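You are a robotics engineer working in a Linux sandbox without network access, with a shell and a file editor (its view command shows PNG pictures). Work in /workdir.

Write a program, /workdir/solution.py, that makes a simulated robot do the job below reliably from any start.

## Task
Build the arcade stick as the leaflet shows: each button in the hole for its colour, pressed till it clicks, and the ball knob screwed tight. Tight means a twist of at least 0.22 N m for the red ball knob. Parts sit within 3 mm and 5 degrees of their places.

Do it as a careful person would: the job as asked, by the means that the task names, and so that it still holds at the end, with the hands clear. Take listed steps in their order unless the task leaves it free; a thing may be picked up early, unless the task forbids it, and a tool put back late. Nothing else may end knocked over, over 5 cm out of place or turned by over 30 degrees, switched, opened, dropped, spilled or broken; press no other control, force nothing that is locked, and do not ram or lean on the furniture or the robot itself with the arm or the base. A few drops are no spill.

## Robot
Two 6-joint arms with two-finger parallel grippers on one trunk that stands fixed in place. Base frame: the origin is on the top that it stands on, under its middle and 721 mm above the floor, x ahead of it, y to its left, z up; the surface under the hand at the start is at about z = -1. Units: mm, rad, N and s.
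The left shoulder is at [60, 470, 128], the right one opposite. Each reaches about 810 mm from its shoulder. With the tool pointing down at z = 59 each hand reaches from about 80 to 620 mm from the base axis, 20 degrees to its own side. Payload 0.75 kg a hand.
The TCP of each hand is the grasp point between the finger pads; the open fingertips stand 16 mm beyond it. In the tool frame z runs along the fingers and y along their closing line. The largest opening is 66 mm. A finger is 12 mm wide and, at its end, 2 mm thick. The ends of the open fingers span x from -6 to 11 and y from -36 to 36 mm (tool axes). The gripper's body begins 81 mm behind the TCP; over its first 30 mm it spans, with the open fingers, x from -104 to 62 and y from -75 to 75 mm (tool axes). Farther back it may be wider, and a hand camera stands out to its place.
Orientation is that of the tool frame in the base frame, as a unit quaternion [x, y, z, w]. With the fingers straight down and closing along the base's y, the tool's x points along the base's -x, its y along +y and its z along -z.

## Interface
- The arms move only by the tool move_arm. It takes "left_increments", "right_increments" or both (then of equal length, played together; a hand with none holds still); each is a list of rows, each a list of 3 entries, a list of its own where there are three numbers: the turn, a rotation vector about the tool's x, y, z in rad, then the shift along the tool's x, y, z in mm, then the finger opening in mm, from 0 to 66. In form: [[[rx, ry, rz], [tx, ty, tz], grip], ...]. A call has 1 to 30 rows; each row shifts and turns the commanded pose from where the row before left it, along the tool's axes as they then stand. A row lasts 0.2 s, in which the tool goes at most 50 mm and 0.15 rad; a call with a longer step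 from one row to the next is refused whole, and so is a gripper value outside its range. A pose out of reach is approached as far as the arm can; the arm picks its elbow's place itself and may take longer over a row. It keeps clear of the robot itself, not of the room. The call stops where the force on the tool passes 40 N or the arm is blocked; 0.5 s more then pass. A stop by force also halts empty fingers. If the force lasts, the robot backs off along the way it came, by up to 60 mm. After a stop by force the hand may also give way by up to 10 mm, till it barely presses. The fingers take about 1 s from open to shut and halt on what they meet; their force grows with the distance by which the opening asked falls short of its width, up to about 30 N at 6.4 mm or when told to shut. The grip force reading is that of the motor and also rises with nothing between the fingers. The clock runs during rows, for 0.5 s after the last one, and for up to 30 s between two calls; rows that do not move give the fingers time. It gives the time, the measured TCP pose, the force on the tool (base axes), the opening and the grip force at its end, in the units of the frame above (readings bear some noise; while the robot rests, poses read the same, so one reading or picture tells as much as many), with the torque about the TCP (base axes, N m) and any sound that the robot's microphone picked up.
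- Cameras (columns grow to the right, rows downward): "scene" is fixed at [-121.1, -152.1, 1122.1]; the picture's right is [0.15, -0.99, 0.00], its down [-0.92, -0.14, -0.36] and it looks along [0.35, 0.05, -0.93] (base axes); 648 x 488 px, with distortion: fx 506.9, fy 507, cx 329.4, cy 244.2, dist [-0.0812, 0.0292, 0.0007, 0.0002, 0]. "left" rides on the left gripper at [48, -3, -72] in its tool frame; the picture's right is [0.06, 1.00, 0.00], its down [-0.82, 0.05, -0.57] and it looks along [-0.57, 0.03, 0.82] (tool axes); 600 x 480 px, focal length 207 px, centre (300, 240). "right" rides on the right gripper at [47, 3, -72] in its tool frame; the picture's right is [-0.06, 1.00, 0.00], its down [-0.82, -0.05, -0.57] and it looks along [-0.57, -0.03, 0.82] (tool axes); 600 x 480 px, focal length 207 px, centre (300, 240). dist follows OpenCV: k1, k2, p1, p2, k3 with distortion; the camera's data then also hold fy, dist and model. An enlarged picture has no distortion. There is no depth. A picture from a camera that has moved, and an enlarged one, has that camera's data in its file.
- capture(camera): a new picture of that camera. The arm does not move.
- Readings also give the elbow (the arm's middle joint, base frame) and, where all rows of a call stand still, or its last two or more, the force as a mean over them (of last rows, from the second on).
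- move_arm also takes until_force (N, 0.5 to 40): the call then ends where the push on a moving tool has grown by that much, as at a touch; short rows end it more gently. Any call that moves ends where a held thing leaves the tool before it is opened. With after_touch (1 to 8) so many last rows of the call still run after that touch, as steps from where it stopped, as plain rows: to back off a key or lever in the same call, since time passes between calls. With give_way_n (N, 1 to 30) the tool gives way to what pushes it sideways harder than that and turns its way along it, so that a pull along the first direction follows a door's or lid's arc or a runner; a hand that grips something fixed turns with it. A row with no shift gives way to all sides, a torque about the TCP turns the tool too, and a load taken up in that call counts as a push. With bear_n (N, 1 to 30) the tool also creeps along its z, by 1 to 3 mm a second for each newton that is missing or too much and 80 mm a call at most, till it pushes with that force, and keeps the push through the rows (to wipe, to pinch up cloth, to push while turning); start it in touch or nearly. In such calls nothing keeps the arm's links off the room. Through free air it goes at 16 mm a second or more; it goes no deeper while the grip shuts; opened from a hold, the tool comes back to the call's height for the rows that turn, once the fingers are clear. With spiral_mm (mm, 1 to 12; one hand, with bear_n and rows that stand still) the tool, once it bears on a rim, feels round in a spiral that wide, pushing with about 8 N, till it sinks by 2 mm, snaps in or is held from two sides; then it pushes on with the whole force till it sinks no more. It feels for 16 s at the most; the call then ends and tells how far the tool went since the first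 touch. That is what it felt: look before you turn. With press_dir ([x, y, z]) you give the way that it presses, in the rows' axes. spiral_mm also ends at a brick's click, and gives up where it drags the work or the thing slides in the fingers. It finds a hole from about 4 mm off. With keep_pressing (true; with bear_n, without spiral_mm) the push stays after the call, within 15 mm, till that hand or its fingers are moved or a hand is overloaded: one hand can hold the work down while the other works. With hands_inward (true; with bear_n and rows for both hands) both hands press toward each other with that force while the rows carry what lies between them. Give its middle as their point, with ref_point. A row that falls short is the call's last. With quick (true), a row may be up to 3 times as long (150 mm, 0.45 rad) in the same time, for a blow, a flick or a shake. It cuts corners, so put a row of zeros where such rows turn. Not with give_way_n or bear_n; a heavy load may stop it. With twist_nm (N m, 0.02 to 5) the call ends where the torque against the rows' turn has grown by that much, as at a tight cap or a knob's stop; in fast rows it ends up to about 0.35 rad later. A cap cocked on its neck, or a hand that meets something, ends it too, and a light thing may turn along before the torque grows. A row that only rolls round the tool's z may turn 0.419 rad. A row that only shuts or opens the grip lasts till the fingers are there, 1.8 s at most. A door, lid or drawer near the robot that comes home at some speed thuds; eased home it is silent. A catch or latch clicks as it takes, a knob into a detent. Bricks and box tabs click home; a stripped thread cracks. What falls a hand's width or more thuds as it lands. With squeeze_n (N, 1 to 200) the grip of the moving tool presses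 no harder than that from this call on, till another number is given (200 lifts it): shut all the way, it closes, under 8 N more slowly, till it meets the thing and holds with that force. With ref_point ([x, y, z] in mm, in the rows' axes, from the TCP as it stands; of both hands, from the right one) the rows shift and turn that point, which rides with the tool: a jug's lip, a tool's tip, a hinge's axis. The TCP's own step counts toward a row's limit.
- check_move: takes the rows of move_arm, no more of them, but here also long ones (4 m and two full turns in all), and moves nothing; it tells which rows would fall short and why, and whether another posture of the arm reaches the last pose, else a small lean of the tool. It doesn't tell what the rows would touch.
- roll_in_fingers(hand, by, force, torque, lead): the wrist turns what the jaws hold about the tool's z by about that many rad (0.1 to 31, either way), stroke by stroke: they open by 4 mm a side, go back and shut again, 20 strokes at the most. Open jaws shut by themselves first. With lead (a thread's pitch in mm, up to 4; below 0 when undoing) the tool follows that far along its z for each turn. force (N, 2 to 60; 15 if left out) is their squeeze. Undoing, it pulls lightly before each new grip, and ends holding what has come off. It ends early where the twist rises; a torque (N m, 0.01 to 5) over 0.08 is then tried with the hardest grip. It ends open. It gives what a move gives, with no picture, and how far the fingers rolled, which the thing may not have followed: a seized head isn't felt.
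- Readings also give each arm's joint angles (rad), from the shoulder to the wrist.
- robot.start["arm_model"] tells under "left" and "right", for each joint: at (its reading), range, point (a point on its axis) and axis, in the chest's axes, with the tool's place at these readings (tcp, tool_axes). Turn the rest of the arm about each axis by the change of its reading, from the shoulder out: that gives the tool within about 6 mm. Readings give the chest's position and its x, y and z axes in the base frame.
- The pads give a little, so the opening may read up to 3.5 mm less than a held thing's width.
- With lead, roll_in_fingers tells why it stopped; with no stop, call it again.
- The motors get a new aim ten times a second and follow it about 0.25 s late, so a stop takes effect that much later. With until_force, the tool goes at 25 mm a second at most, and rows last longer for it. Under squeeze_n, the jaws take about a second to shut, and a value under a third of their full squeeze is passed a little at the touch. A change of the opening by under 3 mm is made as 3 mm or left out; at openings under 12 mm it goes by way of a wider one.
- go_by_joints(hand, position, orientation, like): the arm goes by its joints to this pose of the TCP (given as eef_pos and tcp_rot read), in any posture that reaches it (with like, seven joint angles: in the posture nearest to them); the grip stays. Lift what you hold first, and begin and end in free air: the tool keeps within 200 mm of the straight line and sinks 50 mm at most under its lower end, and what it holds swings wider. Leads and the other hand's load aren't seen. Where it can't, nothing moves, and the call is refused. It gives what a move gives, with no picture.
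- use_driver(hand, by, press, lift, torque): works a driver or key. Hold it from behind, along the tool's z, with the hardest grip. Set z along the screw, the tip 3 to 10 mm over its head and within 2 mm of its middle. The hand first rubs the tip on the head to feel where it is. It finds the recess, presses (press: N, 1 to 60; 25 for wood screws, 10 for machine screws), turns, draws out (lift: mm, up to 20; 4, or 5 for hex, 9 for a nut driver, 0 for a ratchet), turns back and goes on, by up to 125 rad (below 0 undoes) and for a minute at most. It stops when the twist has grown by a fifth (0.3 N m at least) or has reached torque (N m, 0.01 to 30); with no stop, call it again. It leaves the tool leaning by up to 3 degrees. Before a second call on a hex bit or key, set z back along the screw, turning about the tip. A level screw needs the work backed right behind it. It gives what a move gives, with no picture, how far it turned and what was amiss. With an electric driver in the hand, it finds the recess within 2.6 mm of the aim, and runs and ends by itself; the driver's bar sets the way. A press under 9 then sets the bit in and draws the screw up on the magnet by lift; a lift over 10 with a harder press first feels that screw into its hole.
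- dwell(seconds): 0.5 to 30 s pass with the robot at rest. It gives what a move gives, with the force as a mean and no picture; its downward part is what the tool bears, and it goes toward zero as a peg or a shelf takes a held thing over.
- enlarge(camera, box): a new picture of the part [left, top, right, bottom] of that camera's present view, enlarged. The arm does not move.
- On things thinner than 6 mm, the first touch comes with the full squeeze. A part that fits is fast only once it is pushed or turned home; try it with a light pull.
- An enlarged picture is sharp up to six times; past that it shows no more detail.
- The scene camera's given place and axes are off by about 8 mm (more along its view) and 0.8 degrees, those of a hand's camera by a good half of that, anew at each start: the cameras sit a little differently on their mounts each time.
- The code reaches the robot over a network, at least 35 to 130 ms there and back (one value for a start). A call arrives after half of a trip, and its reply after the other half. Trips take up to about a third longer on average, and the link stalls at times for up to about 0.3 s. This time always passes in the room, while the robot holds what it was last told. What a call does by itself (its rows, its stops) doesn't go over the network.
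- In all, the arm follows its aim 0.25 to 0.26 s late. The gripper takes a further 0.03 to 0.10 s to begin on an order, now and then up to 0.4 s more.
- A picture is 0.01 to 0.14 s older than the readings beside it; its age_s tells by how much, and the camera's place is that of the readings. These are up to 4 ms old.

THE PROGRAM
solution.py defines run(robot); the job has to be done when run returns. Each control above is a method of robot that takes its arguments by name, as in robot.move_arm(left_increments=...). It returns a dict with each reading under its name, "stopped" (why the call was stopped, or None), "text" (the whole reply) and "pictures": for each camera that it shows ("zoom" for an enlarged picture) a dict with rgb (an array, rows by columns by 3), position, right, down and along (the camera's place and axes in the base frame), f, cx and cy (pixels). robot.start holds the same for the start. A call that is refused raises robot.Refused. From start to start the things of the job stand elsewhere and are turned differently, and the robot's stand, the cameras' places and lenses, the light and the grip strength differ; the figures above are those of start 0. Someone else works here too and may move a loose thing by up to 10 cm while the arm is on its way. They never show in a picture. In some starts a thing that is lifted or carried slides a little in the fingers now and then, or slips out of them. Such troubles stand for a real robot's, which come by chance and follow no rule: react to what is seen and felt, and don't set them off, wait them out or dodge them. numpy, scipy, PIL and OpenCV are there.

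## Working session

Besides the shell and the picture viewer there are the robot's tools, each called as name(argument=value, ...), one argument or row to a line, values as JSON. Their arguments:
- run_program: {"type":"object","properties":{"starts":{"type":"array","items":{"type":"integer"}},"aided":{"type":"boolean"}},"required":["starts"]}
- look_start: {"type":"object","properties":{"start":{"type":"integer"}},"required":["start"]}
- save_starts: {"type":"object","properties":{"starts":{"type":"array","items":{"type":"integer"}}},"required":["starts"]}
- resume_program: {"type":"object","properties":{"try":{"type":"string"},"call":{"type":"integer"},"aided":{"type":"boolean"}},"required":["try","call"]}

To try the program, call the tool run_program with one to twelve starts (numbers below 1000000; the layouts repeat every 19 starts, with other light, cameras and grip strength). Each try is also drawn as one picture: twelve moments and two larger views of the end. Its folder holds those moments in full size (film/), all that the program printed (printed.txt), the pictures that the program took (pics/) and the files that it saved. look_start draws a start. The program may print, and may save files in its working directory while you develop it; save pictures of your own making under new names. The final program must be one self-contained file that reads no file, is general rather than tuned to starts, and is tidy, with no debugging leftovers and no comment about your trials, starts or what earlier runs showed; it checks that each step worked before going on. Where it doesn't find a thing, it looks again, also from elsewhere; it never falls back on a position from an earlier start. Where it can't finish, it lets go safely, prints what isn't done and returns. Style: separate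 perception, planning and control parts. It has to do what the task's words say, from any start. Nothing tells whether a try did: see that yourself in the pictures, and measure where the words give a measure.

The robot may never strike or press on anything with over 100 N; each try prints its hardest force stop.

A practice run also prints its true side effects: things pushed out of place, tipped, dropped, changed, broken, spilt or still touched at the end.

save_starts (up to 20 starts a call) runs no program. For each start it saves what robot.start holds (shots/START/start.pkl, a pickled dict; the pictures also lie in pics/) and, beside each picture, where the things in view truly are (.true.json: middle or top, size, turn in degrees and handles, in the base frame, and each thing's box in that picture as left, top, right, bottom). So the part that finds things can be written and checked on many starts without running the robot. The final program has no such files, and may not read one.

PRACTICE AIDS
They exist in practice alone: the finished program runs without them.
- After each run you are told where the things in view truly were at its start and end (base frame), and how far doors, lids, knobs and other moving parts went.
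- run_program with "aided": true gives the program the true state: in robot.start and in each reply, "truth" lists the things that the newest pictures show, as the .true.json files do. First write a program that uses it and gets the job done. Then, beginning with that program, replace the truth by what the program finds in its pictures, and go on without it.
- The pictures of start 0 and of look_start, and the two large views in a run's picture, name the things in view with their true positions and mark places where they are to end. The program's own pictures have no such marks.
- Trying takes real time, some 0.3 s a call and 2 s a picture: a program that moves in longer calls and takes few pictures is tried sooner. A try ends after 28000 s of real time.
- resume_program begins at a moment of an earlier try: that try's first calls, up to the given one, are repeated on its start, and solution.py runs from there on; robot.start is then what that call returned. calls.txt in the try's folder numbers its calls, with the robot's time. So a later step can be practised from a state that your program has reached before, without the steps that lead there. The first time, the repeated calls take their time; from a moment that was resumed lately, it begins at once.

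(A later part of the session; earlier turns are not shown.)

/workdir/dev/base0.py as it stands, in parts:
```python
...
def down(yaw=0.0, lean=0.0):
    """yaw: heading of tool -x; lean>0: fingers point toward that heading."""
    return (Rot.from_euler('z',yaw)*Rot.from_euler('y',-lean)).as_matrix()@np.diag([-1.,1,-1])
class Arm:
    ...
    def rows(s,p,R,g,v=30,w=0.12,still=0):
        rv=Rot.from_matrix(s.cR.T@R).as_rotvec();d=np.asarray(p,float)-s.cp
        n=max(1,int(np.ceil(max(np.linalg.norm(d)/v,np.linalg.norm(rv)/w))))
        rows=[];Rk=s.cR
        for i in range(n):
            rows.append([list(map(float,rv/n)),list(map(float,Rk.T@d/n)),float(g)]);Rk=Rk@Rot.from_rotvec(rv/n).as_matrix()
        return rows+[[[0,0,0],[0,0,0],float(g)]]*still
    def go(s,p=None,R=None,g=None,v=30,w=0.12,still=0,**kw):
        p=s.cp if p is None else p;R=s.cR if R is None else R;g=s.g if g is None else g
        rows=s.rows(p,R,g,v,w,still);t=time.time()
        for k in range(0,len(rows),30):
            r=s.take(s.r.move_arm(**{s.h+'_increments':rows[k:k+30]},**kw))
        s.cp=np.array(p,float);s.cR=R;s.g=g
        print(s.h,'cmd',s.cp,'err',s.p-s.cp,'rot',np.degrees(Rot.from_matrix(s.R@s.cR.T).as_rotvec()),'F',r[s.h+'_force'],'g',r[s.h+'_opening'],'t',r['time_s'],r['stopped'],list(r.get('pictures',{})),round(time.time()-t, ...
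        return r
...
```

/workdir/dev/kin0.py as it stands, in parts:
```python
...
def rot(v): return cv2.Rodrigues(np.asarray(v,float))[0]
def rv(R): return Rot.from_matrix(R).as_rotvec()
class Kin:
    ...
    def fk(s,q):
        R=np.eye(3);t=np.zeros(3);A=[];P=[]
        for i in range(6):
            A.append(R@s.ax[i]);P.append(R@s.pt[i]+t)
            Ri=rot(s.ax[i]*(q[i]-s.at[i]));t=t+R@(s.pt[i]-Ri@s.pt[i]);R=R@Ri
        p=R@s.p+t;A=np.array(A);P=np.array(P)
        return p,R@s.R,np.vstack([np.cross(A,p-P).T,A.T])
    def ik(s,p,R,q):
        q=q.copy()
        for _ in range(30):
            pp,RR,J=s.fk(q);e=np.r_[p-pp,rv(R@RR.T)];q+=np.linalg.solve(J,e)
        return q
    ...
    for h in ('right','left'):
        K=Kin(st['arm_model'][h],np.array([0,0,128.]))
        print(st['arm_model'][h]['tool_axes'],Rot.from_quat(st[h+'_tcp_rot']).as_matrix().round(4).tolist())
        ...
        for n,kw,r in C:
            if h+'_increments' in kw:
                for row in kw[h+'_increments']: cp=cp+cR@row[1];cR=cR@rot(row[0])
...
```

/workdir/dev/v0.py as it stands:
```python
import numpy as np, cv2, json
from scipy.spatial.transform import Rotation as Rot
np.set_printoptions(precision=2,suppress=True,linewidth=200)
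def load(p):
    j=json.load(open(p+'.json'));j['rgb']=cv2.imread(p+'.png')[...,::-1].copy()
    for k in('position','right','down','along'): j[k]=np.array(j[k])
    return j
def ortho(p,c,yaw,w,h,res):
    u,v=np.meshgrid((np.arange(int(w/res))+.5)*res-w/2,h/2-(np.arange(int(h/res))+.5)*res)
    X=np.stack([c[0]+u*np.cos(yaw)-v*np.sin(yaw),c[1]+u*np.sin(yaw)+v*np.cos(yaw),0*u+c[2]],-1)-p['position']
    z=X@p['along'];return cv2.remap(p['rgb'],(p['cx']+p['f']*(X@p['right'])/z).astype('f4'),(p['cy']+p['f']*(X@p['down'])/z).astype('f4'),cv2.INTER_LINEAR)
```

```bash
cd /workdir/dev; cat > v1.py <<'EOF'
from v0 import *
from kin0 import Kin,rot,rv
import pickle
from scipy.optimize import least_squares
def T_(R=np.eye(3),t=(0,0,0)):
    T=np.eye(4);T[:3,:3]=R;T[:3,3]=t;return T
inv=np.linalg.inv
def ap(T,P): return P@T[:3,:3].T+T[:3,3]
def ex(d): return T_(rot(d[3:]),d[:3])
def lg(T): return np.r_[T[:3,3],rv(T[:3,:3])]
class View:
    def __init__(s,p):
        s.img=p['rgb'].astype('f4');s.f=p['f'];s.c=np.array([p['cx']-.5,p['cy']-.5])
        s.given=T_(Rot.from_matrix(np.c_[p['right'],p['down'],p['along']]).as_matrix(),p['position'])
    def proj(s,X): return s.c+s.f*X[...,:2]/np.maximum(X[...,2:],1)
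    def at(s,uv): 
        return cv2.remap(s.img,uv[...,0].astype('f4'),uv[...,1].astype('f4'),cv2.INTER_LINEAR,borderMode=cv2.BORDER_REPLICATE)
HOLES=np.array([[u,74,12] for u in(-12,28,68,108)]+[[u,v-d,15] for d in(0,44) for u,v in((-18,14),(24,26),(66,26),(108,20))],float)
def case_edges(eye,H=HOLES,th=4,tri=(-92,0,28.5,39,5.6),half=(145,100)):
    P=[];T=[];S=[]
    a=np.arange(32)*np.pi/16;n=np.c_[np.cos(a),np.sin(a),0*a];t=np.c_[-np.sin(a),np.cos(a),0*a]
    for (u,v,r),(u0,v0,r0) in zip(H,HOLES):
        p=np.array([u,v,0])+r*n;far=((eye-np.array([u0,v0,0])-r0*n)*n).sum(1)<0;p[far,2]=-th
        P+=list(p);T+=list(t);S+=[1]*len(a)
    for k in range(8):
        R=rot([0,0,k*np.pi/4]);c=np.array([[tri[2],-tri[4],0],[tri[3],0,0],[tri[2],tri[4],0]])@R.T+[tri[0],tri[1],0]
        for i in range(3):
            for f in(.3,.5,.7): d=c[(i+1)%3]-c[i];P.append(c[i]+f*d);T.append(d/np.linalg.norm(d));S.append(-1)
    c=np.array([[1,-1,0],[1,1,0],[-1,1,0],[-1,-1,0]])*np.r_[half,0]
    for i in range(4):
        d=c[(i+1)%4]-c[i];dn=d/np.linalg.norm(d);o=np.cross(dn,[0,0,1]);z=-th*((eye-np.sign(c[i])*[145,100,0])@o>0)
        for f in np.linspace(.03,.97,30): P.append(c[i]+f*d+[0,0,z]);T.append(dn);S.append(-1)
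    return np.array(P),np.array(T),np.array(S)
def search(v,Tco,P,T,S,r):
    X=ap(Tco,P);uv=v.proj(X);d=v.proj(ap(Tco,P+.1*T))-uv;d/=np.linalg.norm(d,axis=1)[:,None]+1e-12;n=np.c_[-d[:,1],d[:,0]]
    s=np.arange(-r-2,r+2.01,.5)
    pr=sum(v.at(uv[:,None]+s[None,:,None]*n[:,None]+k*d[:,None]) for k in(-1,0,1)).mean(-1)/3
    g=cv2.filter2D(pr,-1,np.float32([[-.5,-1,-1,0,1,1,.5]])/2.5)[:,3:-3]*S[:,None];s=s[3:-3]
    i=g[:,1:-1].argmax(1)+1;k=np.arange(len(i));a,b,c=g[k,i-1],g[k,i],g[k,i+1]
    ok=(b>12)&(b>=a)&(b>=c)&(X[:,2]>10)&(uv>3).all(1)&(uv<np.array(v.img.shape[1::-1])-4).all(1)
    off=s[i]+.25*(a-c)/np.minimum(a-2*b+c,-1e-6)
    return uv+off[:,None]*n,n,ok
def fit(v,Tco,edges,ranges=(6,3,2)):
    for r in ranges:
        P,T,S=edges(inv(Tco)[:3,3]);m,n,ok=search(v,Tco,P,T,S,r)
        f=lambda d:((v.proj(ap(Tco@ex(d),P[ok]))-m[ok])*n[ok]).sum(1)
        o=least_squares(f,np.zeros(6),loss='cauchy',f_scale=r/8,x_scale=[1,1,1,.01,.01,.01]);Tco=Tco@ex(o.x)
    return Tco,(abs(o.fun)<.6).sum(),np.median(abs(o.fun))
def find_case(v,z=36):
    res=2.;xs=np.arange(50,560,res);ys=np.arange(-300,300,res);G=np.stack([*np.meshgrid(xs,ys),np.full((len(ys),len(xs)),z)],-1)
    Tcw=inv(v.given);g=v.at(v.proj(ap(Tcw,G))).max(-1)
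    bg=cv2.morphologyEx(g,cv2.MORPH_CLOSE,np.ones((23,23)))
    n,l,st,c=cv2.connectedComponentsWithStats((g<.4*bg).astype('u1'))
    ok=(st[:,4]>35)&(st[:,4]<260)&(st[:,4]>.6*st[:,2]*st[:,3]);B=c[ok]*res+[xs[0],ys[0]];b=B@[1,1j];h=HOLES[:,:2]@[1,1j];best=(0,)
    for i,j in((4,6),(8,10),(5,7),(9,11),(4,9),(6,11)):
        for p in b:
            for q in b:
                k=(q-p)/(h[j]-h[i])
                if not .75<abs(k)<1.25: continue
                D=abs((p+k*(h-h[i]))[:,None]-b);sc=np.exp(-D.min(1)**2/50).sum()
                if sc>best[0]: best=(sc,D)
    if best[0]<4: return None
    D=best[1];m=D.min(1)<10;uv=v.proj(ap(Tcw,np.c_[B[D.argmin(1)[m]],np.full(m.sum(),z)]))
    K=np.array([[v.f,0,v.c[0]],[0,v.f,v.c[1]],[0,0,1]])
    _,r,t=cv2.solvePnP(np.c_[HOLES[m,:2],np.full(m.sum(),-2.)],uv,K,None,flags=cv2.SOLVEPNP_SQPNP)
    return fit(v,T_(rot(r.ravel()),t.ravel()),case_edges)
EOF
cat > a.py <<'EOF'
from v1 import *
import glob,sys
out={}
for run in ('005_start3','005_start0'):
    C=pickle.load(open(f'../runs/{run}/log.pkl','rb'));fs=sorted(glob.glob(f'../runs/{run}/pics/*.png'))[3:];k=0;rows=[]
    st=C[0][2];cmd={h:T_(K.R,K.p) for h in('left','right') for K in [Kin(st['arm_model'][h],np.array([0,0,128.]))]}
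    for n,kw,r in C:
        if n=='move_arm':
            last=r
            for h in cmd:
                for row in kw.get(h+'_increments',[]): cmd[h]=cmd[h]@ex(np.r_[row[1],row[0]])
        if n=='capture':
            h=kw['camera'];v=View(load(fs[k][:-4]));o=find_case(v)
            rows.append(dict(h=h,f=fs[k],read=last,given=v.given,fit=o,cmd=cmd[h].copy()));k+=1
    print(run,[(r['fit'][1],round(r['fit'][2],2)) if r['fit'] else None for r in rows[:24]+rows[84:108]].__repr__().replace('np.int64','').replace('np.float64',''))
    out[run]=(st,rows)
pickle.dump(out,open('poses.pkl','wb'))
EOF
time python3 a.py
```

```text
005_start3 [((337), (0.4)), ((318), (0.42)), ((320), (0.43)), ((357), (0.39)), ((300), (0.47)), ((301), (0.42)), ((347), (0.35)), ((273), (0.45)), ((256), (0.53)), ((326), (0.38)), ((253), (0.48)), ((313), (0.45)), ((263), (0.46)), ((317), (0.43)), ((299), (0.5)), ((334), (0.48)), ((250), (0.5)), ((280), (0.52)), ((281), (0.44)), ((390), (0.35)), ((259), (0.51)), ((283), (0.47)), ((334), (0.46)), ((306), (0.46)), None, ((259), (0.58)), ((287), (0.58)), ((262), (0.53)), ((280), (0.58)), ((210), (0.39)), ((276), (0.58)), ((235), (0.57)), ((212), (0.43)), ((274), (0.55)), ((274), (0.55)), ((286), (0.51)), ((272), (0.52)), ((198), (0.49)), ((260), (0.53)), ((206), (0.52)), ((256), (0.52)), ((261), (0.41)), ((279), (0.62)), ((179), (0.57)), ((229), (0.32)), ((253), (0.69)), ((261), (0.61)), ((269), (0.52))]
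005_start0 [((357), (0.27)), ((347), (0.29)), ((414), (0.26)), ((435), (0.21)), ((488), (0.22)), ((385), (0.22)), ((441), (0.26)), ((435), (0.24)), ((343), (0.32)), ((345), (0.26)), ((406), (0.27)), ((426), (0.26)), ((395), (0.26)), ((286), (0.35)), ((426), (0.23)), ((312), (0.32)), ((328), (0.35)), ((277), (0.37)), ((350), (0.29)), ((393), (0.28)), ((425), (0.25)), ((474), (0.23)), ((320), (0.28)), ((372), (0.25)), ((316), (0.46)), ((288), (0.51)), ((323), (0.47)), ((294), (0.45)), ((299), (0.44)), ((306), (0.45)), ((311), (0.42)), ((339), (0.47)), ((337), (0.46)), ((329), (0.42)), ((312), (0.46)), ((309), (0.46)), ((305), (0.44)), ((278), (0.5)), ((270), (0.63)), ((279), (0.49)), ((317), (0.42)), ((322), (0.47)), ((342), (0.44)), ((354), (0.41)), ((354), (0.44)), ((306), (0.46)), ((340), (0.49)), ((333), (0.49))]
real	0m15.194s
user	0m15.064s
sys	0m0.272s
```

```bash
cd /workdir/dev; cat > b.py <<'EOF'
from v1 import *
import sys
from scipy.sparse import lil_matrix
out=pickle.load(open('poses.pkl','rb'))
def geo(g):
    H=HOLES.copy();H[:4,2]+=g[0];H[4:,2]+=g[1];H[:4,:2]+=g[2:4];H[8:,1]+=g[4]
    return lambda e:case_edges(e,H,4+g[5],np.array([-92,0,28.5,39,5.6])+g[6:11],(145+g[11],100+g[12]))
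for gam in (1,1.6,2.2):
  for run in out:
    for h in ('left','right'):
        rows=[r for r in out[run][1] if r['h']==h][:24];rows=[r for r in rows if r['fit']][:10]
        V=[View(load(r['f'][:-4])) for r in rows];Ts=[r['fit'][0] for r in rows];g=np.zeros(14)
        for v in V: v.img=(v.img/128)**gam*128/gam
        for it in range(2):
            M=[search(v,T,*geo(g)(inv(T)[:3,3]),2) for v,T in zip(V,Ts)]
            E0=[geo(g)(inv(T)[:3,3]) for T in Ts];D=[np.stack([geo(g+np.eye(14)[k])(inv(T)[:3,3])[0]-e[0] for k in range(13)],-1) for T,e in zip(Ts,E0)]
            def f(x):
                return np.concatenate([(((v.proj(ap(T@ex(x[14+6*i:20+6*i]),e[0]+d@x[:13]))-m)*n).sum(1)+(g[13]+x[13])*e[2])[ok] for i,(v,T,(m,n,ok),e,d) in enumerate(zip(V,Ts,M,E0,D))])
            o=least_squares(f,np.zeros(14+6*len(V)),loss='cauchy',f_scale=.2,x_scale='jac',max_nfev=15);g=g+o.x[:14];Ts=[T@ex(o.x[14+6*i:20+6*i]) for i,T in enumerate(Ts)]
        print(gam,run,h,g,np.median(abs(o.fun)).round(3))
EOF
time python3 b.py
```

```text
1 005_start3 left [-0.36 -0.31  0.03  0.03  0.02  0.78  0.12  0.09  0.7  -0.8  -0.45 -0.26 -0.33 -0.43] 0.085
1 005_start3 right [-0.29 -0.24  0.02  0.15  0.03  0.82 -0.11  0.15  1.1  -1.41 -1.07 -0.52 -0.29 -0.71] 0.107
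1 005_start0 left [-0.29 -0.26 -0.01 -0.01  0.01  0.85  0.07  0.08  0.55 -0.46 -0.17 -0.19 -0.14 -0.15] 0.086
1 005_start0 right [-0.34 -0.28 -0.01  0.12  0.04  0.75 -0.17  0.19  0.88 -1.03 -0.68 -0.35 -0.22 -0.47] 0.092
1.6 005_start3 left [-0.33 -0.28 -0.02  0.02  0.    0.76  0.06  0.09  0.57 -0.45 -0.18 -0.05 -0.11 -0.18] 0.09
1.6 005_start3 right [-0.23 -0.22  0.03  0.1   0.04  0.63 -0.08  0.15  0.68 -0.62 -0.41 -0.28 -0.07 -0.35] 0.101
1.6 005_start0 left [-0.27 -0.25 -0.01 -0.01 -0.    0.83  0.04  0.07  0.51 -0.35 -0.08 -0.09 -0.03 -0.08] 0.086
1.6 005_start0 right [-0.26 -0.24 -0.    0.06  0.03  0.78 -0.12  0.15  0.62 -0.53 -0.27 -0.16 -0.05 -0.23] 0.094
2.2 005_start3 left [-0.34 -0.3  -0.03  0.01 -0.02  0.66  0.05  0.09  0.49 -0.28 -0.02  0.06 -0.   -0.03] 0.093
2.2 005_start3 right [-0.22 -0.21  0.03  0.08  0.04  0.44 -0.06  0.16  0.48 -0.19 -0.08 -0.17  0.03 -0.13] 0.108
2.2 005_start0 left [-0.19 -0.2   0.   -0.02 -0.   -4.51  0.07  0.12  0.67 -0.55 -0.3  -0.06 -0.08 -0.23] 0.085
2.2 005_start0 right [-0.23 -0.22 -0.    0.03  0.03  0.77 -0.09  0.13  0.49 -0.28 -0.06 -0.08  0.02 -0.09] 0.087
real	0m20.422s
user	0m35.342s
sys	0m0.208s
```

```bash
cd /workdir/dev; cat > c.py <<'EOF'
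from v1 import *
out=pickle.load(open('poses.pkl','rb'))
H=HOLES.copy();H[:,2]-=.25
E=lambda e:case_edges(e,H,4.8,(-92,0,29,38.8,5.5))
for run in out:
    for r in out[run][1]:
        if not r['fit']: continue
        v=View(load(r['f'][:-4]));v.img=(v.img/128)**1.6*128/1.6;T=r['fit'][0]
        for it in range(2):
            e=E(inv(T)[:3,3]);m,n,ok=search(v,T,*e,2)
            o=least_squares(lambda x:(((v.proj(ap(T@ex(x[:6]),e[0]))-m)*n).sum(1)+x[6]*e[2])[ok],np.zeros(7),loss='cauchy',f_scale=.25,x_scale='jac');T=T@ex(o.x[:6])
        r['fit']=(T,(abs(o.fun)<.4).sum(),np.median(abs(o.fun)))
pickle.dump(out,open('poses2.pkl','wb'))
EOF
python3 c.py; cat > d.py <<'EOF'
from v1 import *
np.set_printoptions(precision=1)
out=pickle.load(open('poses2.pkl','rb'))
for run in out:
    st,rows=out[run];t=[x for x in st['truth'] if 'case' in x['name']][0];s=t['size'][0]/290
    W=T_(rot([0,0,np.radians(t['yaw'])]),[*t['centre'][:2],t['foot_top_z'][0]+42*s])
    for h in ('left','right'):
        K=Kin(st['arm_model'][h],np.array([0,0,128.]));print(run,h)
        rr=[r for r in rows if r['h']==h]
        Hs=[inv(T_(Rot.from_quat(r['read'][h+'_tcp_rot']).as_matrix(),r['read'][h+'_eef_pos']))@r['given'] for r in rr]
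        print(np.mean([H[:3,3] for H in Hs],0),np.std([H[:3,3] for H in Hs],0))
        for r in rr[:12]:
            if not r['fit']: continue
            T=r['fit'][0].copy();T[:3,3]*=s;cam=W@inv(T);D=cam@inv(r['given']);p=np.array(r['read'][h+'_eef_pos']);R=Rot.from_quat(r['read'][h+'_tcp_rot']).as_matrix()
            print(r['fit'][1],np.array(r['read'][h+'_joint angles'])[K.k],'dp',ap(D,p)-p,'dr',np.degrees(rv(D[:3,:3])),'tool',R.T@np.degrees(rv(D[:3,:3])))
EOF
python3 d.py
```

```text
005_start3 left
[ 47.8  -3.1 -70.4] [0.2 0.2 0.2]
470 [ 1.2  0.1  1.6 -0.1  0.9  0.7] dp [-2.9  4.9 -3.2] dr [-0.5  3.5  2.6] tool [ 0.9  1.8 -3.9]
455 [ 1.3  0.4  1.2 -0.1  1.3  0.2] dp [-4.4  4.3 -4.2] dr [-0.4  3.2  2. ] tool [ 2.1  1.3 -2.8]
408 [ 1.2  0.5  1.  -0.2  1.5 -0.6] dp [-4.6  6.5 -4.8] dr [-0.6  3.   1.9] tool [ 2.6 -0.8 -2.4]
441 [ 0.9  0.3  1.2  0.3  1.5 -0.6] dp [-4.9  4.3  0. ] dr [-0.9  2.5  1.1] tool [ 2.  -1.1 -1.7]
462 [ 1.2  0.4  1.1 -0.1  1.3  0.6] dp [-3.1  4.1 -2.9] dr [-0.5  3.5  1.4] tool [ 1.8  2.3 -2.4]
464 [1.2 0.4 1.1 0.  1.4 1.8] dp [-0.   1.2 -1.7] dr [-0.9  3.3  1.5] tool [-1.1  2.9 -2.1]
460 [ 1.1 -0.   1.6  0.1  1.1 -0.3] dp [-5.9  4.  -3.4] dr [-0.8  3.2  1.9] tool [ 2.   0.1 -3.3]
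423 [1.2 0.6 0.9 0.1 1.4 1.2] dp [-1.   2.1  0. ] dr [-0.8  3.2  1.4] tool [ 0.7  2.9 -2.1]
416 [ 1.2  0.6  1.1 -0.1  1.2  0.3] dp [-3.7  3.6 -3.1] dr [-0.4  3.4  2.5] tool [ 2.3  1.7 -3.2]
411 [ 0.8  0.3  1.1  0.5  1.5 -1. ] dp [-3.5  5.   0.1] dr [-1.4  2.5  1.5] tool [ 1.4 -2.1 -2.1]
404 [1.1 0.5 1.1 0.  1.3 0.8] dp [-2.6  2.  -1.9] dr [-1.   3.3  1.9] tool [ 1.5  2.5 -2.6]
477 [ 1.5  0.4  1.2 -0.4  1.3  1.3] dp [-0.5  3.4 -6.3] dr [0.  4.  2.3] tool [-0.2  3.6 -2.8]
005_start3 right
[ 48.3   3.7 -72.2] [0.2 0.2 0.2]
466 [1.  0.6 0.8 0.1 1.9 0.4] dp [-3.6  7.1 -9.9] dr [ 2.4 -2.  -0.3] tool [-0.6 -3.1  0. ]
502 [ 1.6  0.1  1.3 -0.4  1.8  1.7] dp [-7.5  5.7 -5.6] dr [ 3.4 -0.   1.5] tool [-3.7  0.5  0. ]
462 [ 1.3  0.1  1.7 -0.4  1.2  0.6] dp [-7.   9.3 -3.1] dr [ 3.1 -1.1  1.1] tool [-1.7 -3.  -0. ]
496 [ 1.2 -0.1  1.6 -0.2  1.4  0.9] dp [-4.5  6.4 -3.6] dr [ 3.1 -1.3  1. ] tool [-2.8 -2.1 -0.4]
336 [ 1.1  0.4  1.1 -0.   1.6 -0.5] dp [-3.8  9.9 -6.5] dr [ 2.8 -1.7 -0.1] tool [ 1.7 -2.8  0.2]
503 [ 1.6  0.   1.4 -0.5  1.5  0.8] dp [-6.3  8.7 -4.2] dr [ 3.2 -0.   1.7] tool [-2.7 -2.4 -0.1]
433 [ 1.3 -0.   1.6 -0.2  1.3  0.1] dp [-6.3  9.9 -2.7] dr [ 3.2 -1.2  0.8] tool [ 0.1 -3.5 -0.1]
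344 [ 1.   0.2  1.6  0.3  1.1 -0.2] dp [-2.3  7.4 -5.1] dr [ 2.1 -2.3 -0.2] tool [ 1.1 -2.8 -0.7]
480 [ 1.1  0.1  1.3 -0.   1.5  0.4] dp [-3.3  7.6 -6.3] dr [ 3.  -1.8  0.4] tool [-1.1 -3.3 -0.3]
456 [0.9 0.1 1.6 0.2 1.3 1. ] dp [-3.   4.4 -7.4] dr [ 2.2 -2.4 -0.2] tool [-2.6 -2.  -0.5]
469 [1.  0.1 1.5 0.1 1.3 0.4] dp [-2.2  6.  -6.3] dr [ 2.6 -2.  -0.5] tool [-1.3 -3.   0.1]
005_start0 left
[ 47.8  -3.1 -70.3] [0.2 0.2 0.2]
443 [ 1.1 -0.   1.8 -0.1  0.8  0.5] dp [ 4.1 -7.4 -4.2] dr [ 0.4 -2.3 -2. ] tool [-0.4 -1.1  2.8]
420 [ 1.2  0.2  1.5 -0.1  1.2  0.2] dp [ 4.4 -9.8 -5.2] dr [ 0.3 -2.2 -1.7] tool [-1.4 -0.8  2.2]
457 [ 1.2  0.2  1.3 -0.1  1.4 -0.6] dp [  1.2 -12.8  -6. ] dr [ 0.6 -2.4 -1.4] tool [-2.1  0.7  1.8]
416 [ 0.8  0.2  1.4  0.3  1.5 -0.8] dp [  3.1 -10.1  -9.4] dr [ 1.1 -2.4 -1.1] tool [-2.   1.2  1.7]
427 [ 0.9  0.4  0.9  0.3  1.8 -0.4] dp [  3.3  -9.7 -11.3] dr [ 0.6 -2.1 -0.8] tool [-2.   0.5  1.2]
370 [ 0.9  0.6  0.8  0.2  1.7 -0.7] dp [  1.5 -10.8 -10.5] dr [ 0.8 -2.2 -1. ] tool [-2.   1.1  1.2]
485 [ 1.4  0.3  1.1 -0.4  1.6  1. ] dp [ 5.1 -5.2 -3.9] dr [-0.2 -1.7 -1.4] tool [ 0.1 -1.7  1.3]
505 [ 1.4  0.5  0.8 -0.4  1.8  1.9] dp [ 0.9  0.8 -6. ] dr [-0.6 -1.7 -1.4] tool [ 1.9 -0.9  1. ]
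423 [ 1.1  0.3  1.4 -0.1  1.2  0.5] dp [ 5.2 -6.7 -6. ] dr [ 0.3 -2.1 -1.7] tool [-0.9 -1.3  2.3]
441 [1.1 0.3 1.4 0.  1.3 1.7] dp [ 1.6  0.5 -9.7] dr [-0.3 -2.1 -1.8] tool [ 1.4 -1.2  2.1]
476 [ 1.3  0.4  1.1 -0.2  1.6  1. ] dp [ 5.3 -4.  -5.6] dr [-0.1 -1.7 -1.4] tool [-0.  -1.8  1.3]
438 [ 0.9 -0.2  1.7  0.2  1.1 -0.5] dp [ 4.3 -9.8 -4.7] dr [ 1.  -2.5 -1.1] tool [-1.8  0.4  2.3]
005_start0 right
[ 48.3   3.8 -72.2] [0.2 0.2 0.2]
497 [ 1.1  0.5  1.  -0.1  1.6 -0.2] dp [-4.1  1.9 -3.3] dr [0.7 1.2 2.2] tool [-1.3 -0.7 -2.1]
479 [ 1.3  0.6  0.8 -0.3  1.7  0.6] dp [ 0.7  3.1 -3.6] dr [0.1 1.5 2.2] tool [-1.4  0.6 -2.2]
491 [ 1.2  0.2  1.3 -0.2  1.4  0.5] dp [ 1.   3.3 -3. ] dr [0.3 0.9 2. ] tool [-1.4  0.4 -1.7]
434 [ 1.1  0.7  0.8 -0.1  1.7 -0.5] dp [-5.2  1.6 -3.3] dr [0.7 1.4 2.2] tool [-1.2 -0.9 -2.2]
459 [ 1.1  0.1  1.7  0.   0.9 -0.4] dp [-3.8  3.  -2.6] dr [0.4 0.4 1.9] tool [-1.1 -0.6 -1.5]
467 [ 1.1  0.1  1.7 -0.2  0.8  0.7] dp [ 1.7  4.1 -1.4] dr [0.2 0.3 1.7] tool [-1.   0.4 -1.4]
453 [ 1.1  0.1  1.6 -0.1  0.9  0. ] dp [-1.9  3.3 -2.4] dr [0.2 0.4 1.7] tool [-1.2 -0.2 -1.3]
511 [ 1.3  0.4  0.9 -0.2  1.6  1.1] dp [ 4.1  1.3 -2.1] dr [0.3 0.8 2.2] tool [-0.9  1.  -2. ]
511 [ 1.6  0.4  0.8 -0.5  1.8  1.8] dp [ 7.5 -1.2 -0.1] dr [-0.5  1.3  2. ] tool [ 0.1  1.5 -2. ]
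453 [1.1 0.4 1.3 0.  1.3 1.5] dp [ 5.2  0.7 -2.2] dr [0.6 0.3 2. ] tool [-0.4  1.  -1.8]
491 [ 1.2  0.4  1.  -0.2  1.6 -0.2] dp [-3.3  1.3 -5.1] dr [0.4 1.3 2.1] tool [-1.5 -0.5 -1.9]
462 [ 1.3  0.3  1.3 -0.2  1.3  1.4] dp [ 4.8  1.4 -1.3] dr [0.2 0.7 2. ] tool [-0.6  1.1 -1.7]
```

```bash
cd /workdir/dev; cat > e.py <<'EOF'
from v1 import *
np.set_printoptions(precision=2)
out=pickle.load(open('poses2.pkl','rb'))
def grav(K,q):
    R=np.eye(3);t=np.zeros(3);A=[];P=[]
    for i in range(6):
        A.append(R@K.ax[i]);P.append(R@K.pt[i]+t)
        Ri=rot(K.ax[i]*(q[i]-K.at[i]));t=t+R@(K.pt[i]-Ri@K.pt[i]);R=R@Ri
    p=R@K.p+t;Rt=R@K.R
    ms=[(1,.8,P[1]+.7*(P[2]-P[1])),(2,.8,P[2]+.5*(P[3]-P[2])),(3,.32,(P[3]+P[4])/2),(4,.41,(P[4]+P[5])/2),(5,.6,p+Rt@[-10,0,-100])]
    return np.array([sum(A[j]@np.cross(c-P[j],[0,0,-9.81*m]) for l,m,c in ms if l>=j) for j in range(6)])/1000
for run in out:
    st,rows=out[run];t=[x for x in st['truth'] if 'case' in x['name']][0];s=t['size'][0]/290
    W=T_(rot([0,0,np.radians(t['yaw'])]),[*t['centre'][:2],t['foot_top_z'][0]+42*s])
    for h in ('left','right'):
        K=Kin(st['arm_model'][h],np.array([0,0,128.]));print(run,h)
        rr=[r for r in rows if r['h']==h and r['fit']]
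        Hs=[inv(T_(Rot.from_quat(r['read'][h+'_tcp_rot']).as_matrix(),r['read'][h+'_eef_pos']))@r['given'] for r in rr]
        H=Hs[0]@ex(np.mean([lg(inv(Hs[0])@x) for x in Hs],0));print('H',H[:3,3],rv(H[:3,:3]).round(4).tolist())
        for r in rr:
            T=r['given']@inv(H);r['q']=K.ik(T[:3,3],T[:3,:3],np.array(r['read'][h+'_joint angles'])[K.k]);r['g']=grav(K,r['q']);r['qc']=K.ik(r['cmd'][:3,3],r['cmd'][:3,:3],r['q'])
        def res(x,rr):
            o=[]
            for r in rr:
                p,R,_=K.fk(r['q']+x[:6]/1000+x[6:12]/1000*r['g']);T=r['fit'][0].copy();T[:3,3]*=s*(1+x[24]/1000)
                tool=W@ex(x[18:24]*[1,1,1,.001,.001,.001])@inv(T)@inv(H)@ex(x[12:18]*[1,1,1,.001,.001,.001])
                o.append(np.r_[tool[:3,3]-p,rv(tool[:3,:3]@R.T)*1000])
            return np.array(o)
        for name,sag in(('off',[1e-3]*6),('sag',[1e-3,5,5,10,10,1e-3])):
            pr=np.r_[[40]*6,sag,5,5,5,8,8,8,.3,.3,5,.1,.1,5,20]
            o=least_squares(lambda x:np.r_[(res(x,rr[:23])/[.3,.3,.3,1.5,1.5,1.5]).ravel(),x/pr],np.zeros(25),loss='soft_l1',x_scale=pr)
            x=o.x;print(name,'rms',res(x,rr[:23]).std(0),'\n  dq',x[:6],'sag',x[6:12],'\n  he',x[12:18],'W',x[18:])
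        e=res(x,rr[-60:]);print('small',e.mean(0),e.std(0))
        pickle.dump((rr,res(x,rr)),open(f'{run}_{h}.pkl','wb'))
EOF
python3 e.py
```

```text
005_start3 left
H [ 47.77  -3.11 -70.36] [-0.4906, -0.4608, 1.4591]
off rms [0.33 0.49 0.7  1.54 2.89 3.31] 
  dq [-19.99  -5.08   1.58  52.6   10.    11.6 ] sag [ 0.  0. -0.  0.  0. -0.] 
  he [-1.06  3.31  2.18  1.44 -6.67  0.45] W [ 2.35  0.09  5.23  0.03 -0.   -1.14  5.98]
sag rms [0.34 0.48 0.68 1.34 2.47 3.4 ] 
  dq [-20.16  -8.54   5.88  52.67   8.64  11.81] sag [ 0.    0.28 -0.64  8.54  9.48 -0.  ] 
  he [-1.05  3.3   1.27  1.21 -4.58  0.45] W [ 2.26  0.09  3.99  0.03  0.01 -0.86  7.33]
small [-0.11  0.34 -0.31  1.27  1.48 -0.9 ] [0.18 0.17 0.26 0.78 0.7  0.56]
005_start3 right
H [ 48.3    3.75 -72.2 ] [-0.47, -0.4982, 1.5737]
off rms [0.64 0.44 0.47 1.87 3.82 3.35] 
  dq [ 34.07  -0.69   3.81 -10.29 -60.7   14.25] sag [ 0.  0. -0.  0. -0. -0.] 
  he [ 0.85  3.35 -1.78  1.55 -1.88 -0.54] W [-7.7   0.6   3.39  0.04 -0.02 17.39  7.58]
sag rms [0.63 0.44 0.48 1.79 3.41 3.33] 
  dq [ 33.56  -3.12  -1.06 -10.45 -60.26  14.53] sag [-0.    0.19  1.41  9.69  3.04 -0.  ] 
  he [ 0.93  3.34 -2.81  2.23  0.11 -0.55] W [-7.25  0.6   2.14  0.04 -0.02 16.87  7.64]
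small [ 0.1  -0.07 -0.82 -1.03  0.54 -0.4 ] [0.15 0.19 0.19 0.83 0.75 0.5 ]
005_start0 left
H [ 47.82  -3.08 -70.34] [-0.4891, -0.4608, 1.4604]
off rms [0.2  0.13 0.14 0.55 0.67 0.67] 
  dq [ 20.78   4.4   -8.16 -35.11 -14.98 -16.69] sag [-0.  0. -0.  0. -0. -0.] 
  he [ 5.71 -3.98 -2.34 -1.72 -9.4  -0.62] W [  0.85   0.08   7.2   -0.01  -0.   -11.92   2.25]
sag rms [0.21 0.14 0.13 0.58 0.61 0.67] 
  dq [ 20.75   2.75  -0.44 -35.18 -15.05 -16.65] sag [-0.    0.07 -1.44  1.21  1.58 -0.  ] 
  he [ 5.72 -3.99 -2.41 -1.83 -9.2  -0.62] W [  0.55   0.08   7.31  -0.01   0.   -11.87   2.06]
small [-0.06  0.27  0.15 -0.07  0.25 -0.01] [0.14 0.13 0.14 0.33 0.43 0.18]
005_start0 right
H [ 48.29   3.77 -72.22] [-0.4701, -0.4973, 1.5754]
off rms [0.64 0.44 0.97 1.85 1.93 1.56] 
  dq [ -9.8  -12.47   1.78  21.36   7.39 -37.58] sag [ 0.  0.  0.  0.  0. -0.] 
  he [ 4.42 -4.72 -2.88  4.76  0.75  1.1 ] W [-0.01 -0.03  5.72  0.12 -0.06 -7.35 -0.47]
sag rms [0.55 0.49 0.8  1.04 1.57 1.6 ] 
  dq [ -9.54 -22.34 -54.6   21.03   9.46 -37.77] sag [-0.    1.1  11.82  9.26  2.48 -0.  ] 
  he [ 4.23 -4.66 -3.92  4.33  2.34  1.11] W [ 0.01 -0.06  4.12  0.08 -0.05 -7.19  3.06]
small [-0.1  -0.31 -0.94 -1.49  1.21  1.4 ] [0.17 0.13 0.14 0.47 0.4  0.4 ]
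```

```bash
cd /workdir/dev; python3 -c "import matplotlib" ; cat > plot.py <<'EOF'
import numpy as np,cv2
COL=[(200,0,0),(0,0,200),(0,150,0),(0,150,200),(150,0,150),(0,0,0)]
def panel(series,title='',w=300,h=220,dots=False):
    im=np.full((h,w,3),255,'u1');X=np.concatenate([s[0] for s in series]);Y=np.concatenate([s[1] for s in series])
    x0,x1,y0,y1=X.min(),X.max()+1e-9,Y.min(),Y.max()+1e-9
    f=lambda x,y:np.c_[35+(np.array(x)-x0)/(x1-x0)*(w-42),h-16-(np.array(y)-y0)/(y1-y0)*(h-32)].astype(int)
    if y0<0<y1: cv2.polylines(im,[f([x0,x1],[0,0])],False,(200,200,200))
    for (x,y),c in zip(series,COL*9):
        p=f(x,y)
        if not dots: cv2.polylines(im,[p],False,c,1,cv2.LINE_AA)
        for q in p: cv2.circle(im,tuple(map(int,q)),2,c,-1)
    for t,p in((title,(80,12)),(f'{y1:.4g}',(0,20)),(f'{y0:.4g}',(0,h-16)),(f'{x0:.4g}',(30,h-3)),(f'{x1:.4g}',(w-40,h-3))): cv2.putText(im,t,p,0,.38,(0,0,0),1,cv2.LINE_AA)
    cv2.rectangle(im,(0,0),(w-1,h-1),(128,128,128));return im
def grid(ims,cols,out='t.png'):
    ims=list(ims)
    while len(ims)%cols: ims.append(ims[0]*0)
    cv2.imwrite(out,np.vstack([np.hstack(ims[i:i+cols]) for i in range(0,len(ims),cols)]))
EOF
cat > f.py <<'EOF'
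from plot import *
import pickle
ims=[]
for run in ('005_start3','005_start0'):
    for h in('left','right'):
        rr,e=pickle.load(open(f'{run}_{h}.pkl','rb'));q=np.array([r['q'] for r in rr])*1000;qc=np.array([r['qc'] for r in rr])*1000
        for j in range(6): ims.append(panel([(qc[-60:,j]-qc[-60,j],q[-60:,j]-qc[-60,j]),(np.clip(np.diff(qc[:23,j])/8,-15,15),(q-qc)[1:23,j])][:1],f'{run} {h} {j}',h=170))
        for j in range(6): ims.append(panel([(np.clip(np.diff(qc[:23,j]),-300,300),(q-qc)[1:23,j])],f'big: q-qc vs step',dots=True,h=130))
grid(ims,6)
EOF
python3 f.py
```

```text
Traceback (most recent call last):
  File "<string>", line 1, in <module>
    import matplotlib
ModuleNotFoundError: No module named 'matplotlib'
```

View /workdir/dev/t.png

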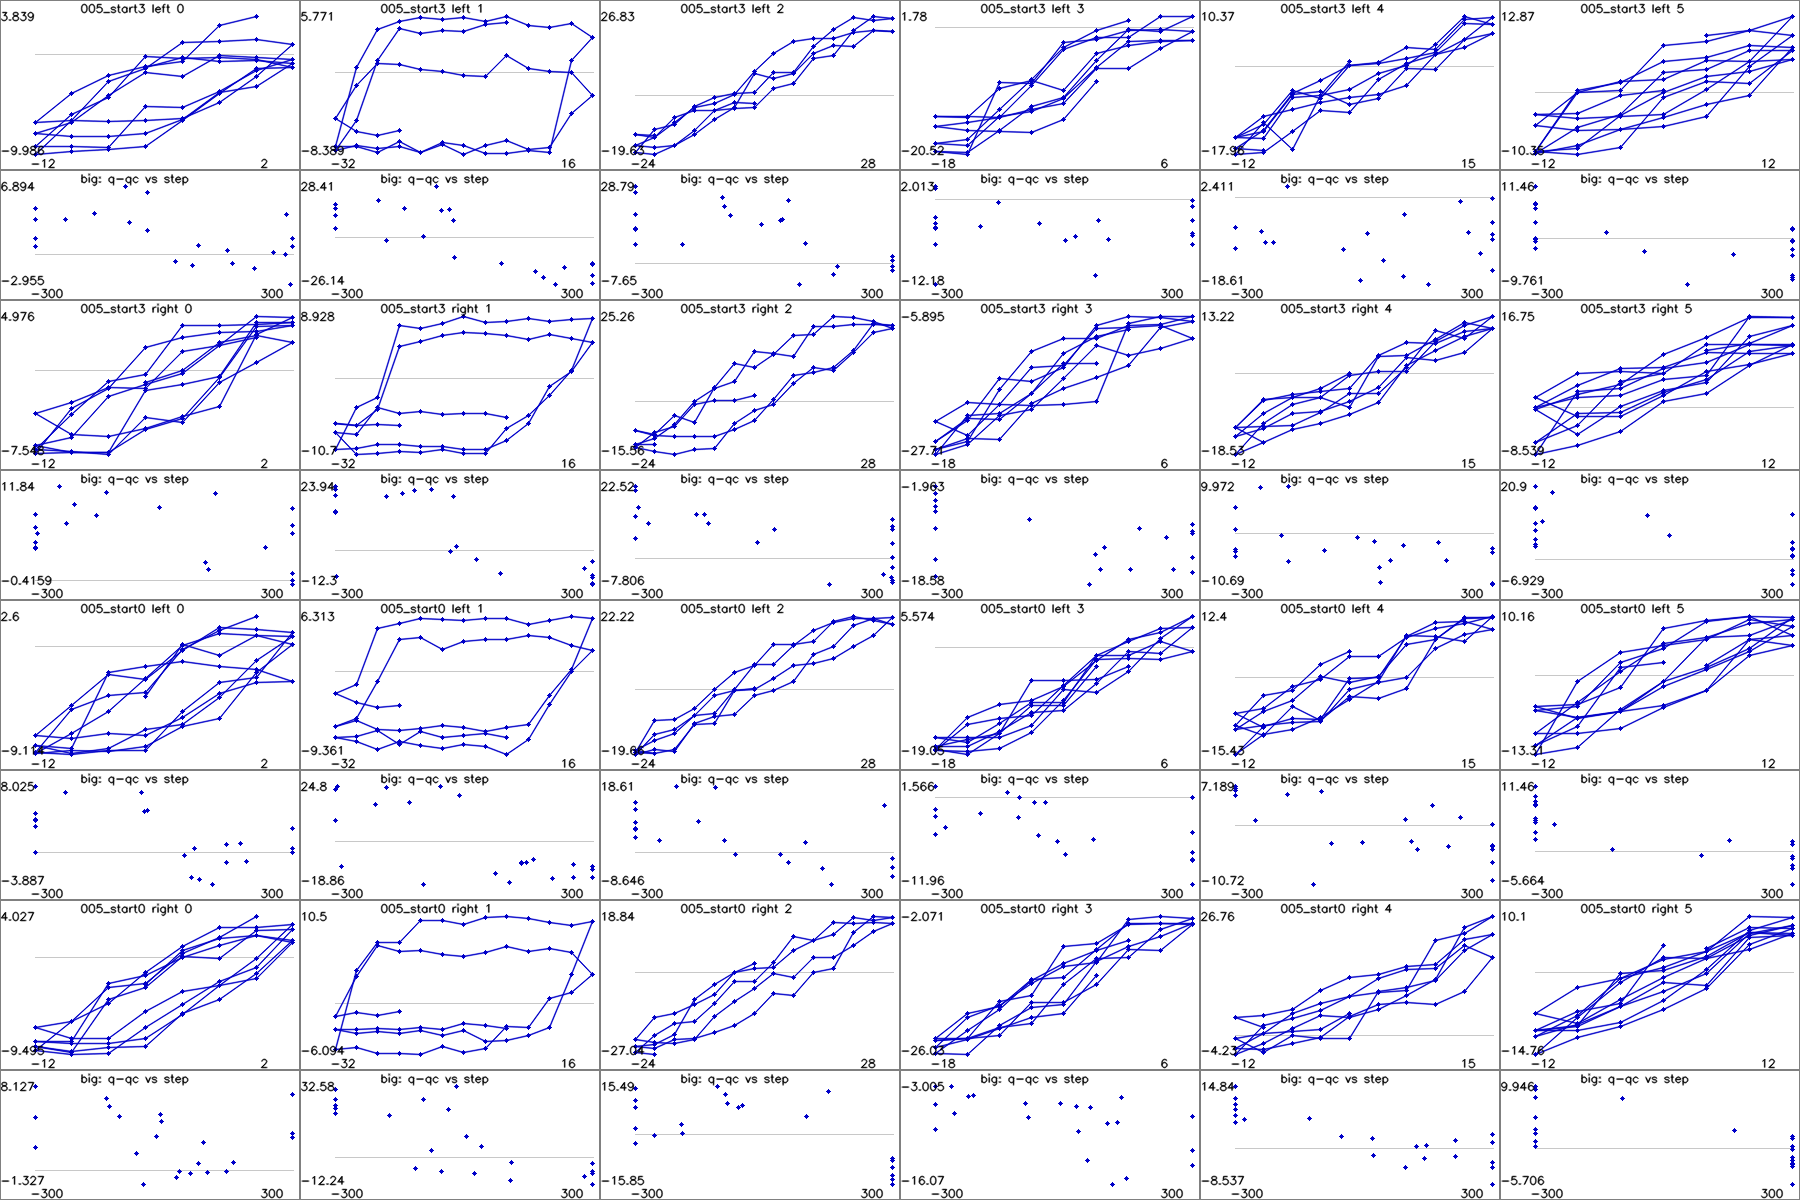

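```bash
cd /workdir; sed -i "s/^        print(s.h,'cmd'/        if 0: print(s.h,'cmd'/" dev/base0.py; cat dev/base0.py > solution.py; cat >> solution.py <<'EOF'
rad=np.radians
def main(robot):
    A={h:Arm(robot,h) for h in ('left','right')}
    T=robot.start['truth']
    c=np.array([t for t in T if 'case' in t['name']][0]['centre'])
    A['left'].go([220,300,280],down());A['right'].go([220,-300,280],down())
    for h,sg in (('left',1),('right',-1)):
        a=A[h]
        a.go([c[0]-30,c[1]+70*sg,125],down(rad(-70*sg),rad(-15)))
        for g in (66,50,34,18,6):
            a.go(g=g);robot.capture(camera=h);robot.enlarge(camera=h,box=[150,110,450,350])
        a.go([220,300*sg,200],down(),g=66)
        b=np.mean([t['centre'] for t in T if ('small' if sg>0 else 'large') in t['name'] or (sg>0 and 'case' not in t['name'] and 'large' not in t['name'])],0)
        for d,yaw,lean in (([40,0,170],0,0),([0,-30*sg,110],70*sg,0),([0,30*sg,110],-70*sg,0),([-90,-40*sg,60],10*sg,25),([90,-60*sg,70],100*sg,20)):
            a.go(b+d,down(rad(yaw),rad(lean)));robot.capture(camera=h);robot.enlarge(camera=h,box=[150,20,450,260])
        a.go([220,300*sg,280],down())
EOF
```

```text
(no output)
```

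run_program(
  starts=[3,0,14],
  aided=true,
)

```text
start 3: the program ran to its end; ended at 65 s after 68 calls; force stops 0; side effects: none; picture: runs/006_start3/film.png
truly, at the start (base frame, mm): arcade stick case middle [285.0, -60.0, 43.0], turned -82.0 degrees; wrist rest middle [327.0, 250.0, 12.0], turned -86.0 degrees; dust washer middle [256.0, 195.0, 13.0], turned -86.0 degrees; shaft sleeve middle [252.0, 249.0, 19.0], turned -86.0 degrees; small white button middle [164.0, 214.0, 21.0], turned -86.0 degrees; small black button middle [157.0, 310.0, 21.0], turned -86.0 degrees; small black button middle [167.0, 166.0, 21.0], turned -86.0 degrees; small white button middle [161.0, 262.0, 21.0], turned -86.0 degrees; large red button middle [358.0, -408.0, 21.0], turned -79.0 degrees; large yellow button middle [255.0, -301.0, 21.0], turned -79.0 degrees; large blue button middle [426.0, -332.0, 21.0], turned -79.0 degrees; large green button middle [278.0, -423.0, 21.0], turned -79.0 degrees; large blue button middle [334.0, -286.0, 21.0], turned -79.0 degrees; large green button middle [414.0, -271.0, 21.0], turned -79.0 degrees; large red button middle [266.0, -362.0, 21.0], turned -79.0 degrees; large yellow button middle [346.0, -347.0, 21.0], turned -79.0 degrees
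truly, at the end (base frame, mm): arcade stick case middle [285.0, -60.0, 43.0], turned -82.0 degrees; wrist rest middle [327.0, 250.0, 12.0], turned -86.0 degrees; dust washer middle [256.0, 195.0, 13.0], turned -86.0 degrees; shaft sleeve middle [252.0, 249.0, 19.0], turned -86.0 degrees; small white button middle [164.0, 214.0, 21.0], turned -86.0 degrees; small black button middle [157.0, 310.0, 21.0], turned -86.0 degrees; small black button middle [167.0, 166.0, 21.0], turned -86.0 degrees; small white button middle [161.0, 262.0, 21.0], turned -86.0 degrees; large red button middle [358.0, -408.0, 21.0], turned -79.0 degrees; large yellow button middle [255.0, -301.0, 21.0], turned -79.0 degrees; large blue button middle [426.0, -332.0, 21.0], turned -79.0 degrees; large green button middle [278.0, -423.0, 21.0], turned -79.0 degrees; large blue button middle [334.0, -286.0, 21.0], turned -79.0 degrees; large green button middle [414.0, -271.0, 21.0], turned -79.0 degrees; large red button middle [266.0, -362.0, 21.0], turned -79.0 degrees; large yellow button middle [346.0, -347.0, 21.0], turned -79.0 degrees

start 0: the program ran to its end; ended at 66 s after 68 calls; force stops 0; side effects: none; picture: runs/006_start0/film.png
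truly, at the start (base frame, mm): arcade stick case middle [302.0, 5.0, 43.0], turned -71.0 degrees; wrist rest middle [321.0, 312.0, 14.0], turned -79.0 degrees; dust washer middle [260.0, 252.0, 15.0], turned -79.0 degrees; shaft sleeve middle [250.0, 304.0, 21.0], turned -79.0 degrees; small white button middle [172.0, 260.0, 22.0], turned -79.0 degrees; small black button middle [154.0, 350.0, 22.0], turned -79.0 degrees; small black button middle [180.0, 216.0, 22.0], turned -79.0 degrees; small white button middle [163.0, 305.0, 22.0], turned -79.0 degrees; large red button middle [344.0, -356.0, 22.0], turned -79.0 degrees; large yellow button middle [250.0, -251.0, 22.0], turned -79.0 degrees; large blue button middle [404.0, -283.0, 22.0], turned -79.0 degrees; large green button middle [273.0, -370.0, 22.0], turned -79.0 degrees; large blue button middle [321.0, -237.0, 22.0], turned -79.0 degrees; large green button middle [392.0, -223.0, 22.0], turned -79.0 degrees; large red button middle [261.0, -310.0, 22.0], turned -79.0 degrees; large yellow button middle [333.0, -296.0, 22.0], turned -79.0 degrees
truly, at the end (base frame, mm): arcade stick case middle [378.0, 19.0, 43.0], turned -65.0 degrees; wrist rest middle [321.0, 312.0, 14.0], turned -79.0 degrees; dust washer middle [260.0, 252.0, 15.0], turned -79.0 degrees; shaft sleeve middle [250.0, 304.0, 21.0], turned -79.0 degrees; small white button middle [172.0, 260.0, 22.0], turned -79.0 degrees; small black button middle [154.0, 350.0, 22.0], turned -79.0 degrees; small black button middle [180.0, 216.0, 22.0], turned -79.0 degrees; small white button middle [163.0, 305.0, 22.0], turned -79.0 degrees; large red button middle [344.0, -356.0, 22.0], turned -79.0 degrees; large yellow button middle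 [250.0, -251.0, 22.0], turned -79.0 degrees; large blue button middle [404.0, -283.0, 22.0], turned -79.0 degrees; large green button middle [273.0, -370.0, 22.0], turned -79.0 degrees; large blue button middle [321.0, -237.0, 22.0], turned -79.0 degrees; large green button middle [392.0, -223.0, 22.0], turned -79.0 degrees; large red button middle [261.0, -310.0, 22.0], turned -79.0 degrees; large yellow button middle [333.0, -296.0, 22.0], turned -79.0 degrees

start 14: the program ran to its end; ended at 70 s after 68 calls; force stops 0; side effects: none; picture: runs/006_start14/film.png
truly, at the start (base frame, mm): arcade stick case middle [348.0, -17.0, 43.0], turned -80.0 degrees; wrist rest middle [375.0, 304.0, 11.0], turned -77.0 degrees; dust washer middle [309.0, 235.0, 12.0], turned -77.0 degrees; shaft sleeve middle [296.0, 292.0, 18.0], turned -77.0 degrees; small white button middle [211.0, 241.0, 20.0], turned -77.0 degrees; small black button middle [188.0, 340.0, 20.0], turned -77.0 degrees; small black button middle [222.0, 192.0, 20.0], turned -77.0 degrees; small white button middle [200.0, 290.0, 20.0], turned -77.0 degrees; large red button middle [388.0, -394.0, 20.0], turned -83.0 degrees; large yellow button middle [295.0, -283.0, 20.0], turned -83.0 degrees; large blue button middle [460.0, -325.0, 20.0], turned -83.0 degrees; large green button middle [309.0, -403.0, 20.0], turned -83.0 degrees; large blue button middle [374.0, -274.0, 20.0], turned -83.0 degrees; large green button middle [453.0, -265.0, 20.0], turned -83.0 degrees; large red button middle [302.0, -343.0, 20.0], turned -83.0 degrees; large yellow button middle [381.0, -334.0, 20.0], turned -83.0 degrees
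truly, at the end (base frame, mm): arcade stick case middle [348.0, -17.0, 43.0], turned -80.0 degrees; wrist rest middle [375.0, 304.0, 11.0], turned -77.0 degrees; dust washer middle [309.0, 235.0, 12.0], turned -77.0 degrees; shaft sleeve middle [296.0, 292.0, 18.0], turned -77.0 degrees; small white button middle [211.0, 241.0, 20.0], turned -77.0 degrees; small black button middle [188.0, 340.0, 20.0], turned -77.0 degrees; small black button middle [222.0, 192.0, 20.0], turned -77.0 degrees; small white button middle [200.0, 290.0, 20.0], turned -77.0 degrees; large red button middle [388.0, -394.0, 20.0], turned -83.0 degrees; large yellow button middle [295.0, -283.0, 20.0], turned -83.0 degrees; large blue button middle [460.0, -325.0, 20.0], turned -83.0 degrees; large green button middle [309.0, -403.0, 20.0], turned -83.0 degrees; large blue button middle [374.0, -274.0, 20.0], turned -83.0 degrees; large green button middle [453.0, -265.0, 20.0], turned -83.0 degrees; large red button middle [302.0, -343.0, 20.0], turned -83.0 degrees; large yellow button middle [381.0, -334.0, 20.0], turned -83.0 degrees
```

```bash
cd /workdir/runs/006_start0/pics; F=($(ls *.png | tail -n +4)); echo ${F[@]}; cd /workdir/dev; cat > g.py <<'EOF'
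import cv2,numpy as np,glob
F=sorted(glob.glob('../runs/006_start0/pics/*.png'))[3:]
ims=[]
for k in (1,5,9,21,25,4):
    im=(255*(cv2.imread(F[k])/255)**.6).astype('u1')
    for x in range(0,600,50): cv2.line(im,(x,0),(x,6),(0,0,255));cv2.putText(im,str(x),(x,16),0,.35,(0,0,255))
    for y in range(0,480,50): cv2.line(im,(0,y),(6,y),(0,0,255));cv2.putText(im,str(y),(8,y+4),0,.35,(0,0,255))
    ims.append(im)
cv2.imwrite('t.png',np.vstack([np.hstack(ims[:3]),np.hstack(ims[3:])]))
EOF
python3 g.py
```

```text
006_left.png 007_zoom.png 009_left.png 010_zoom.png 012_left.png 013_zoom.png 015_left.png 016_zoom.png 019_left.png 020_zoom.png 023_left.png 024_zoom.png 027_left.png 028_zoom.png 031_left.png 032_zoom.png 034_left.png 035_zoom.png 038_left.png 039_zoom.png 044_right.png 045_zoom.png 047_right.png 048_zoom.png 050_right.png 051_zoom.png 053_right.png 054_zoom.png 057_right.png 058_zoom.png 061_right.png 062_zoom.png 065_right.png 066_zoom.png 068_right.png 069_zoom.png 072_right.png 073_zoom.png 076_right.png 077_zoom.png
```

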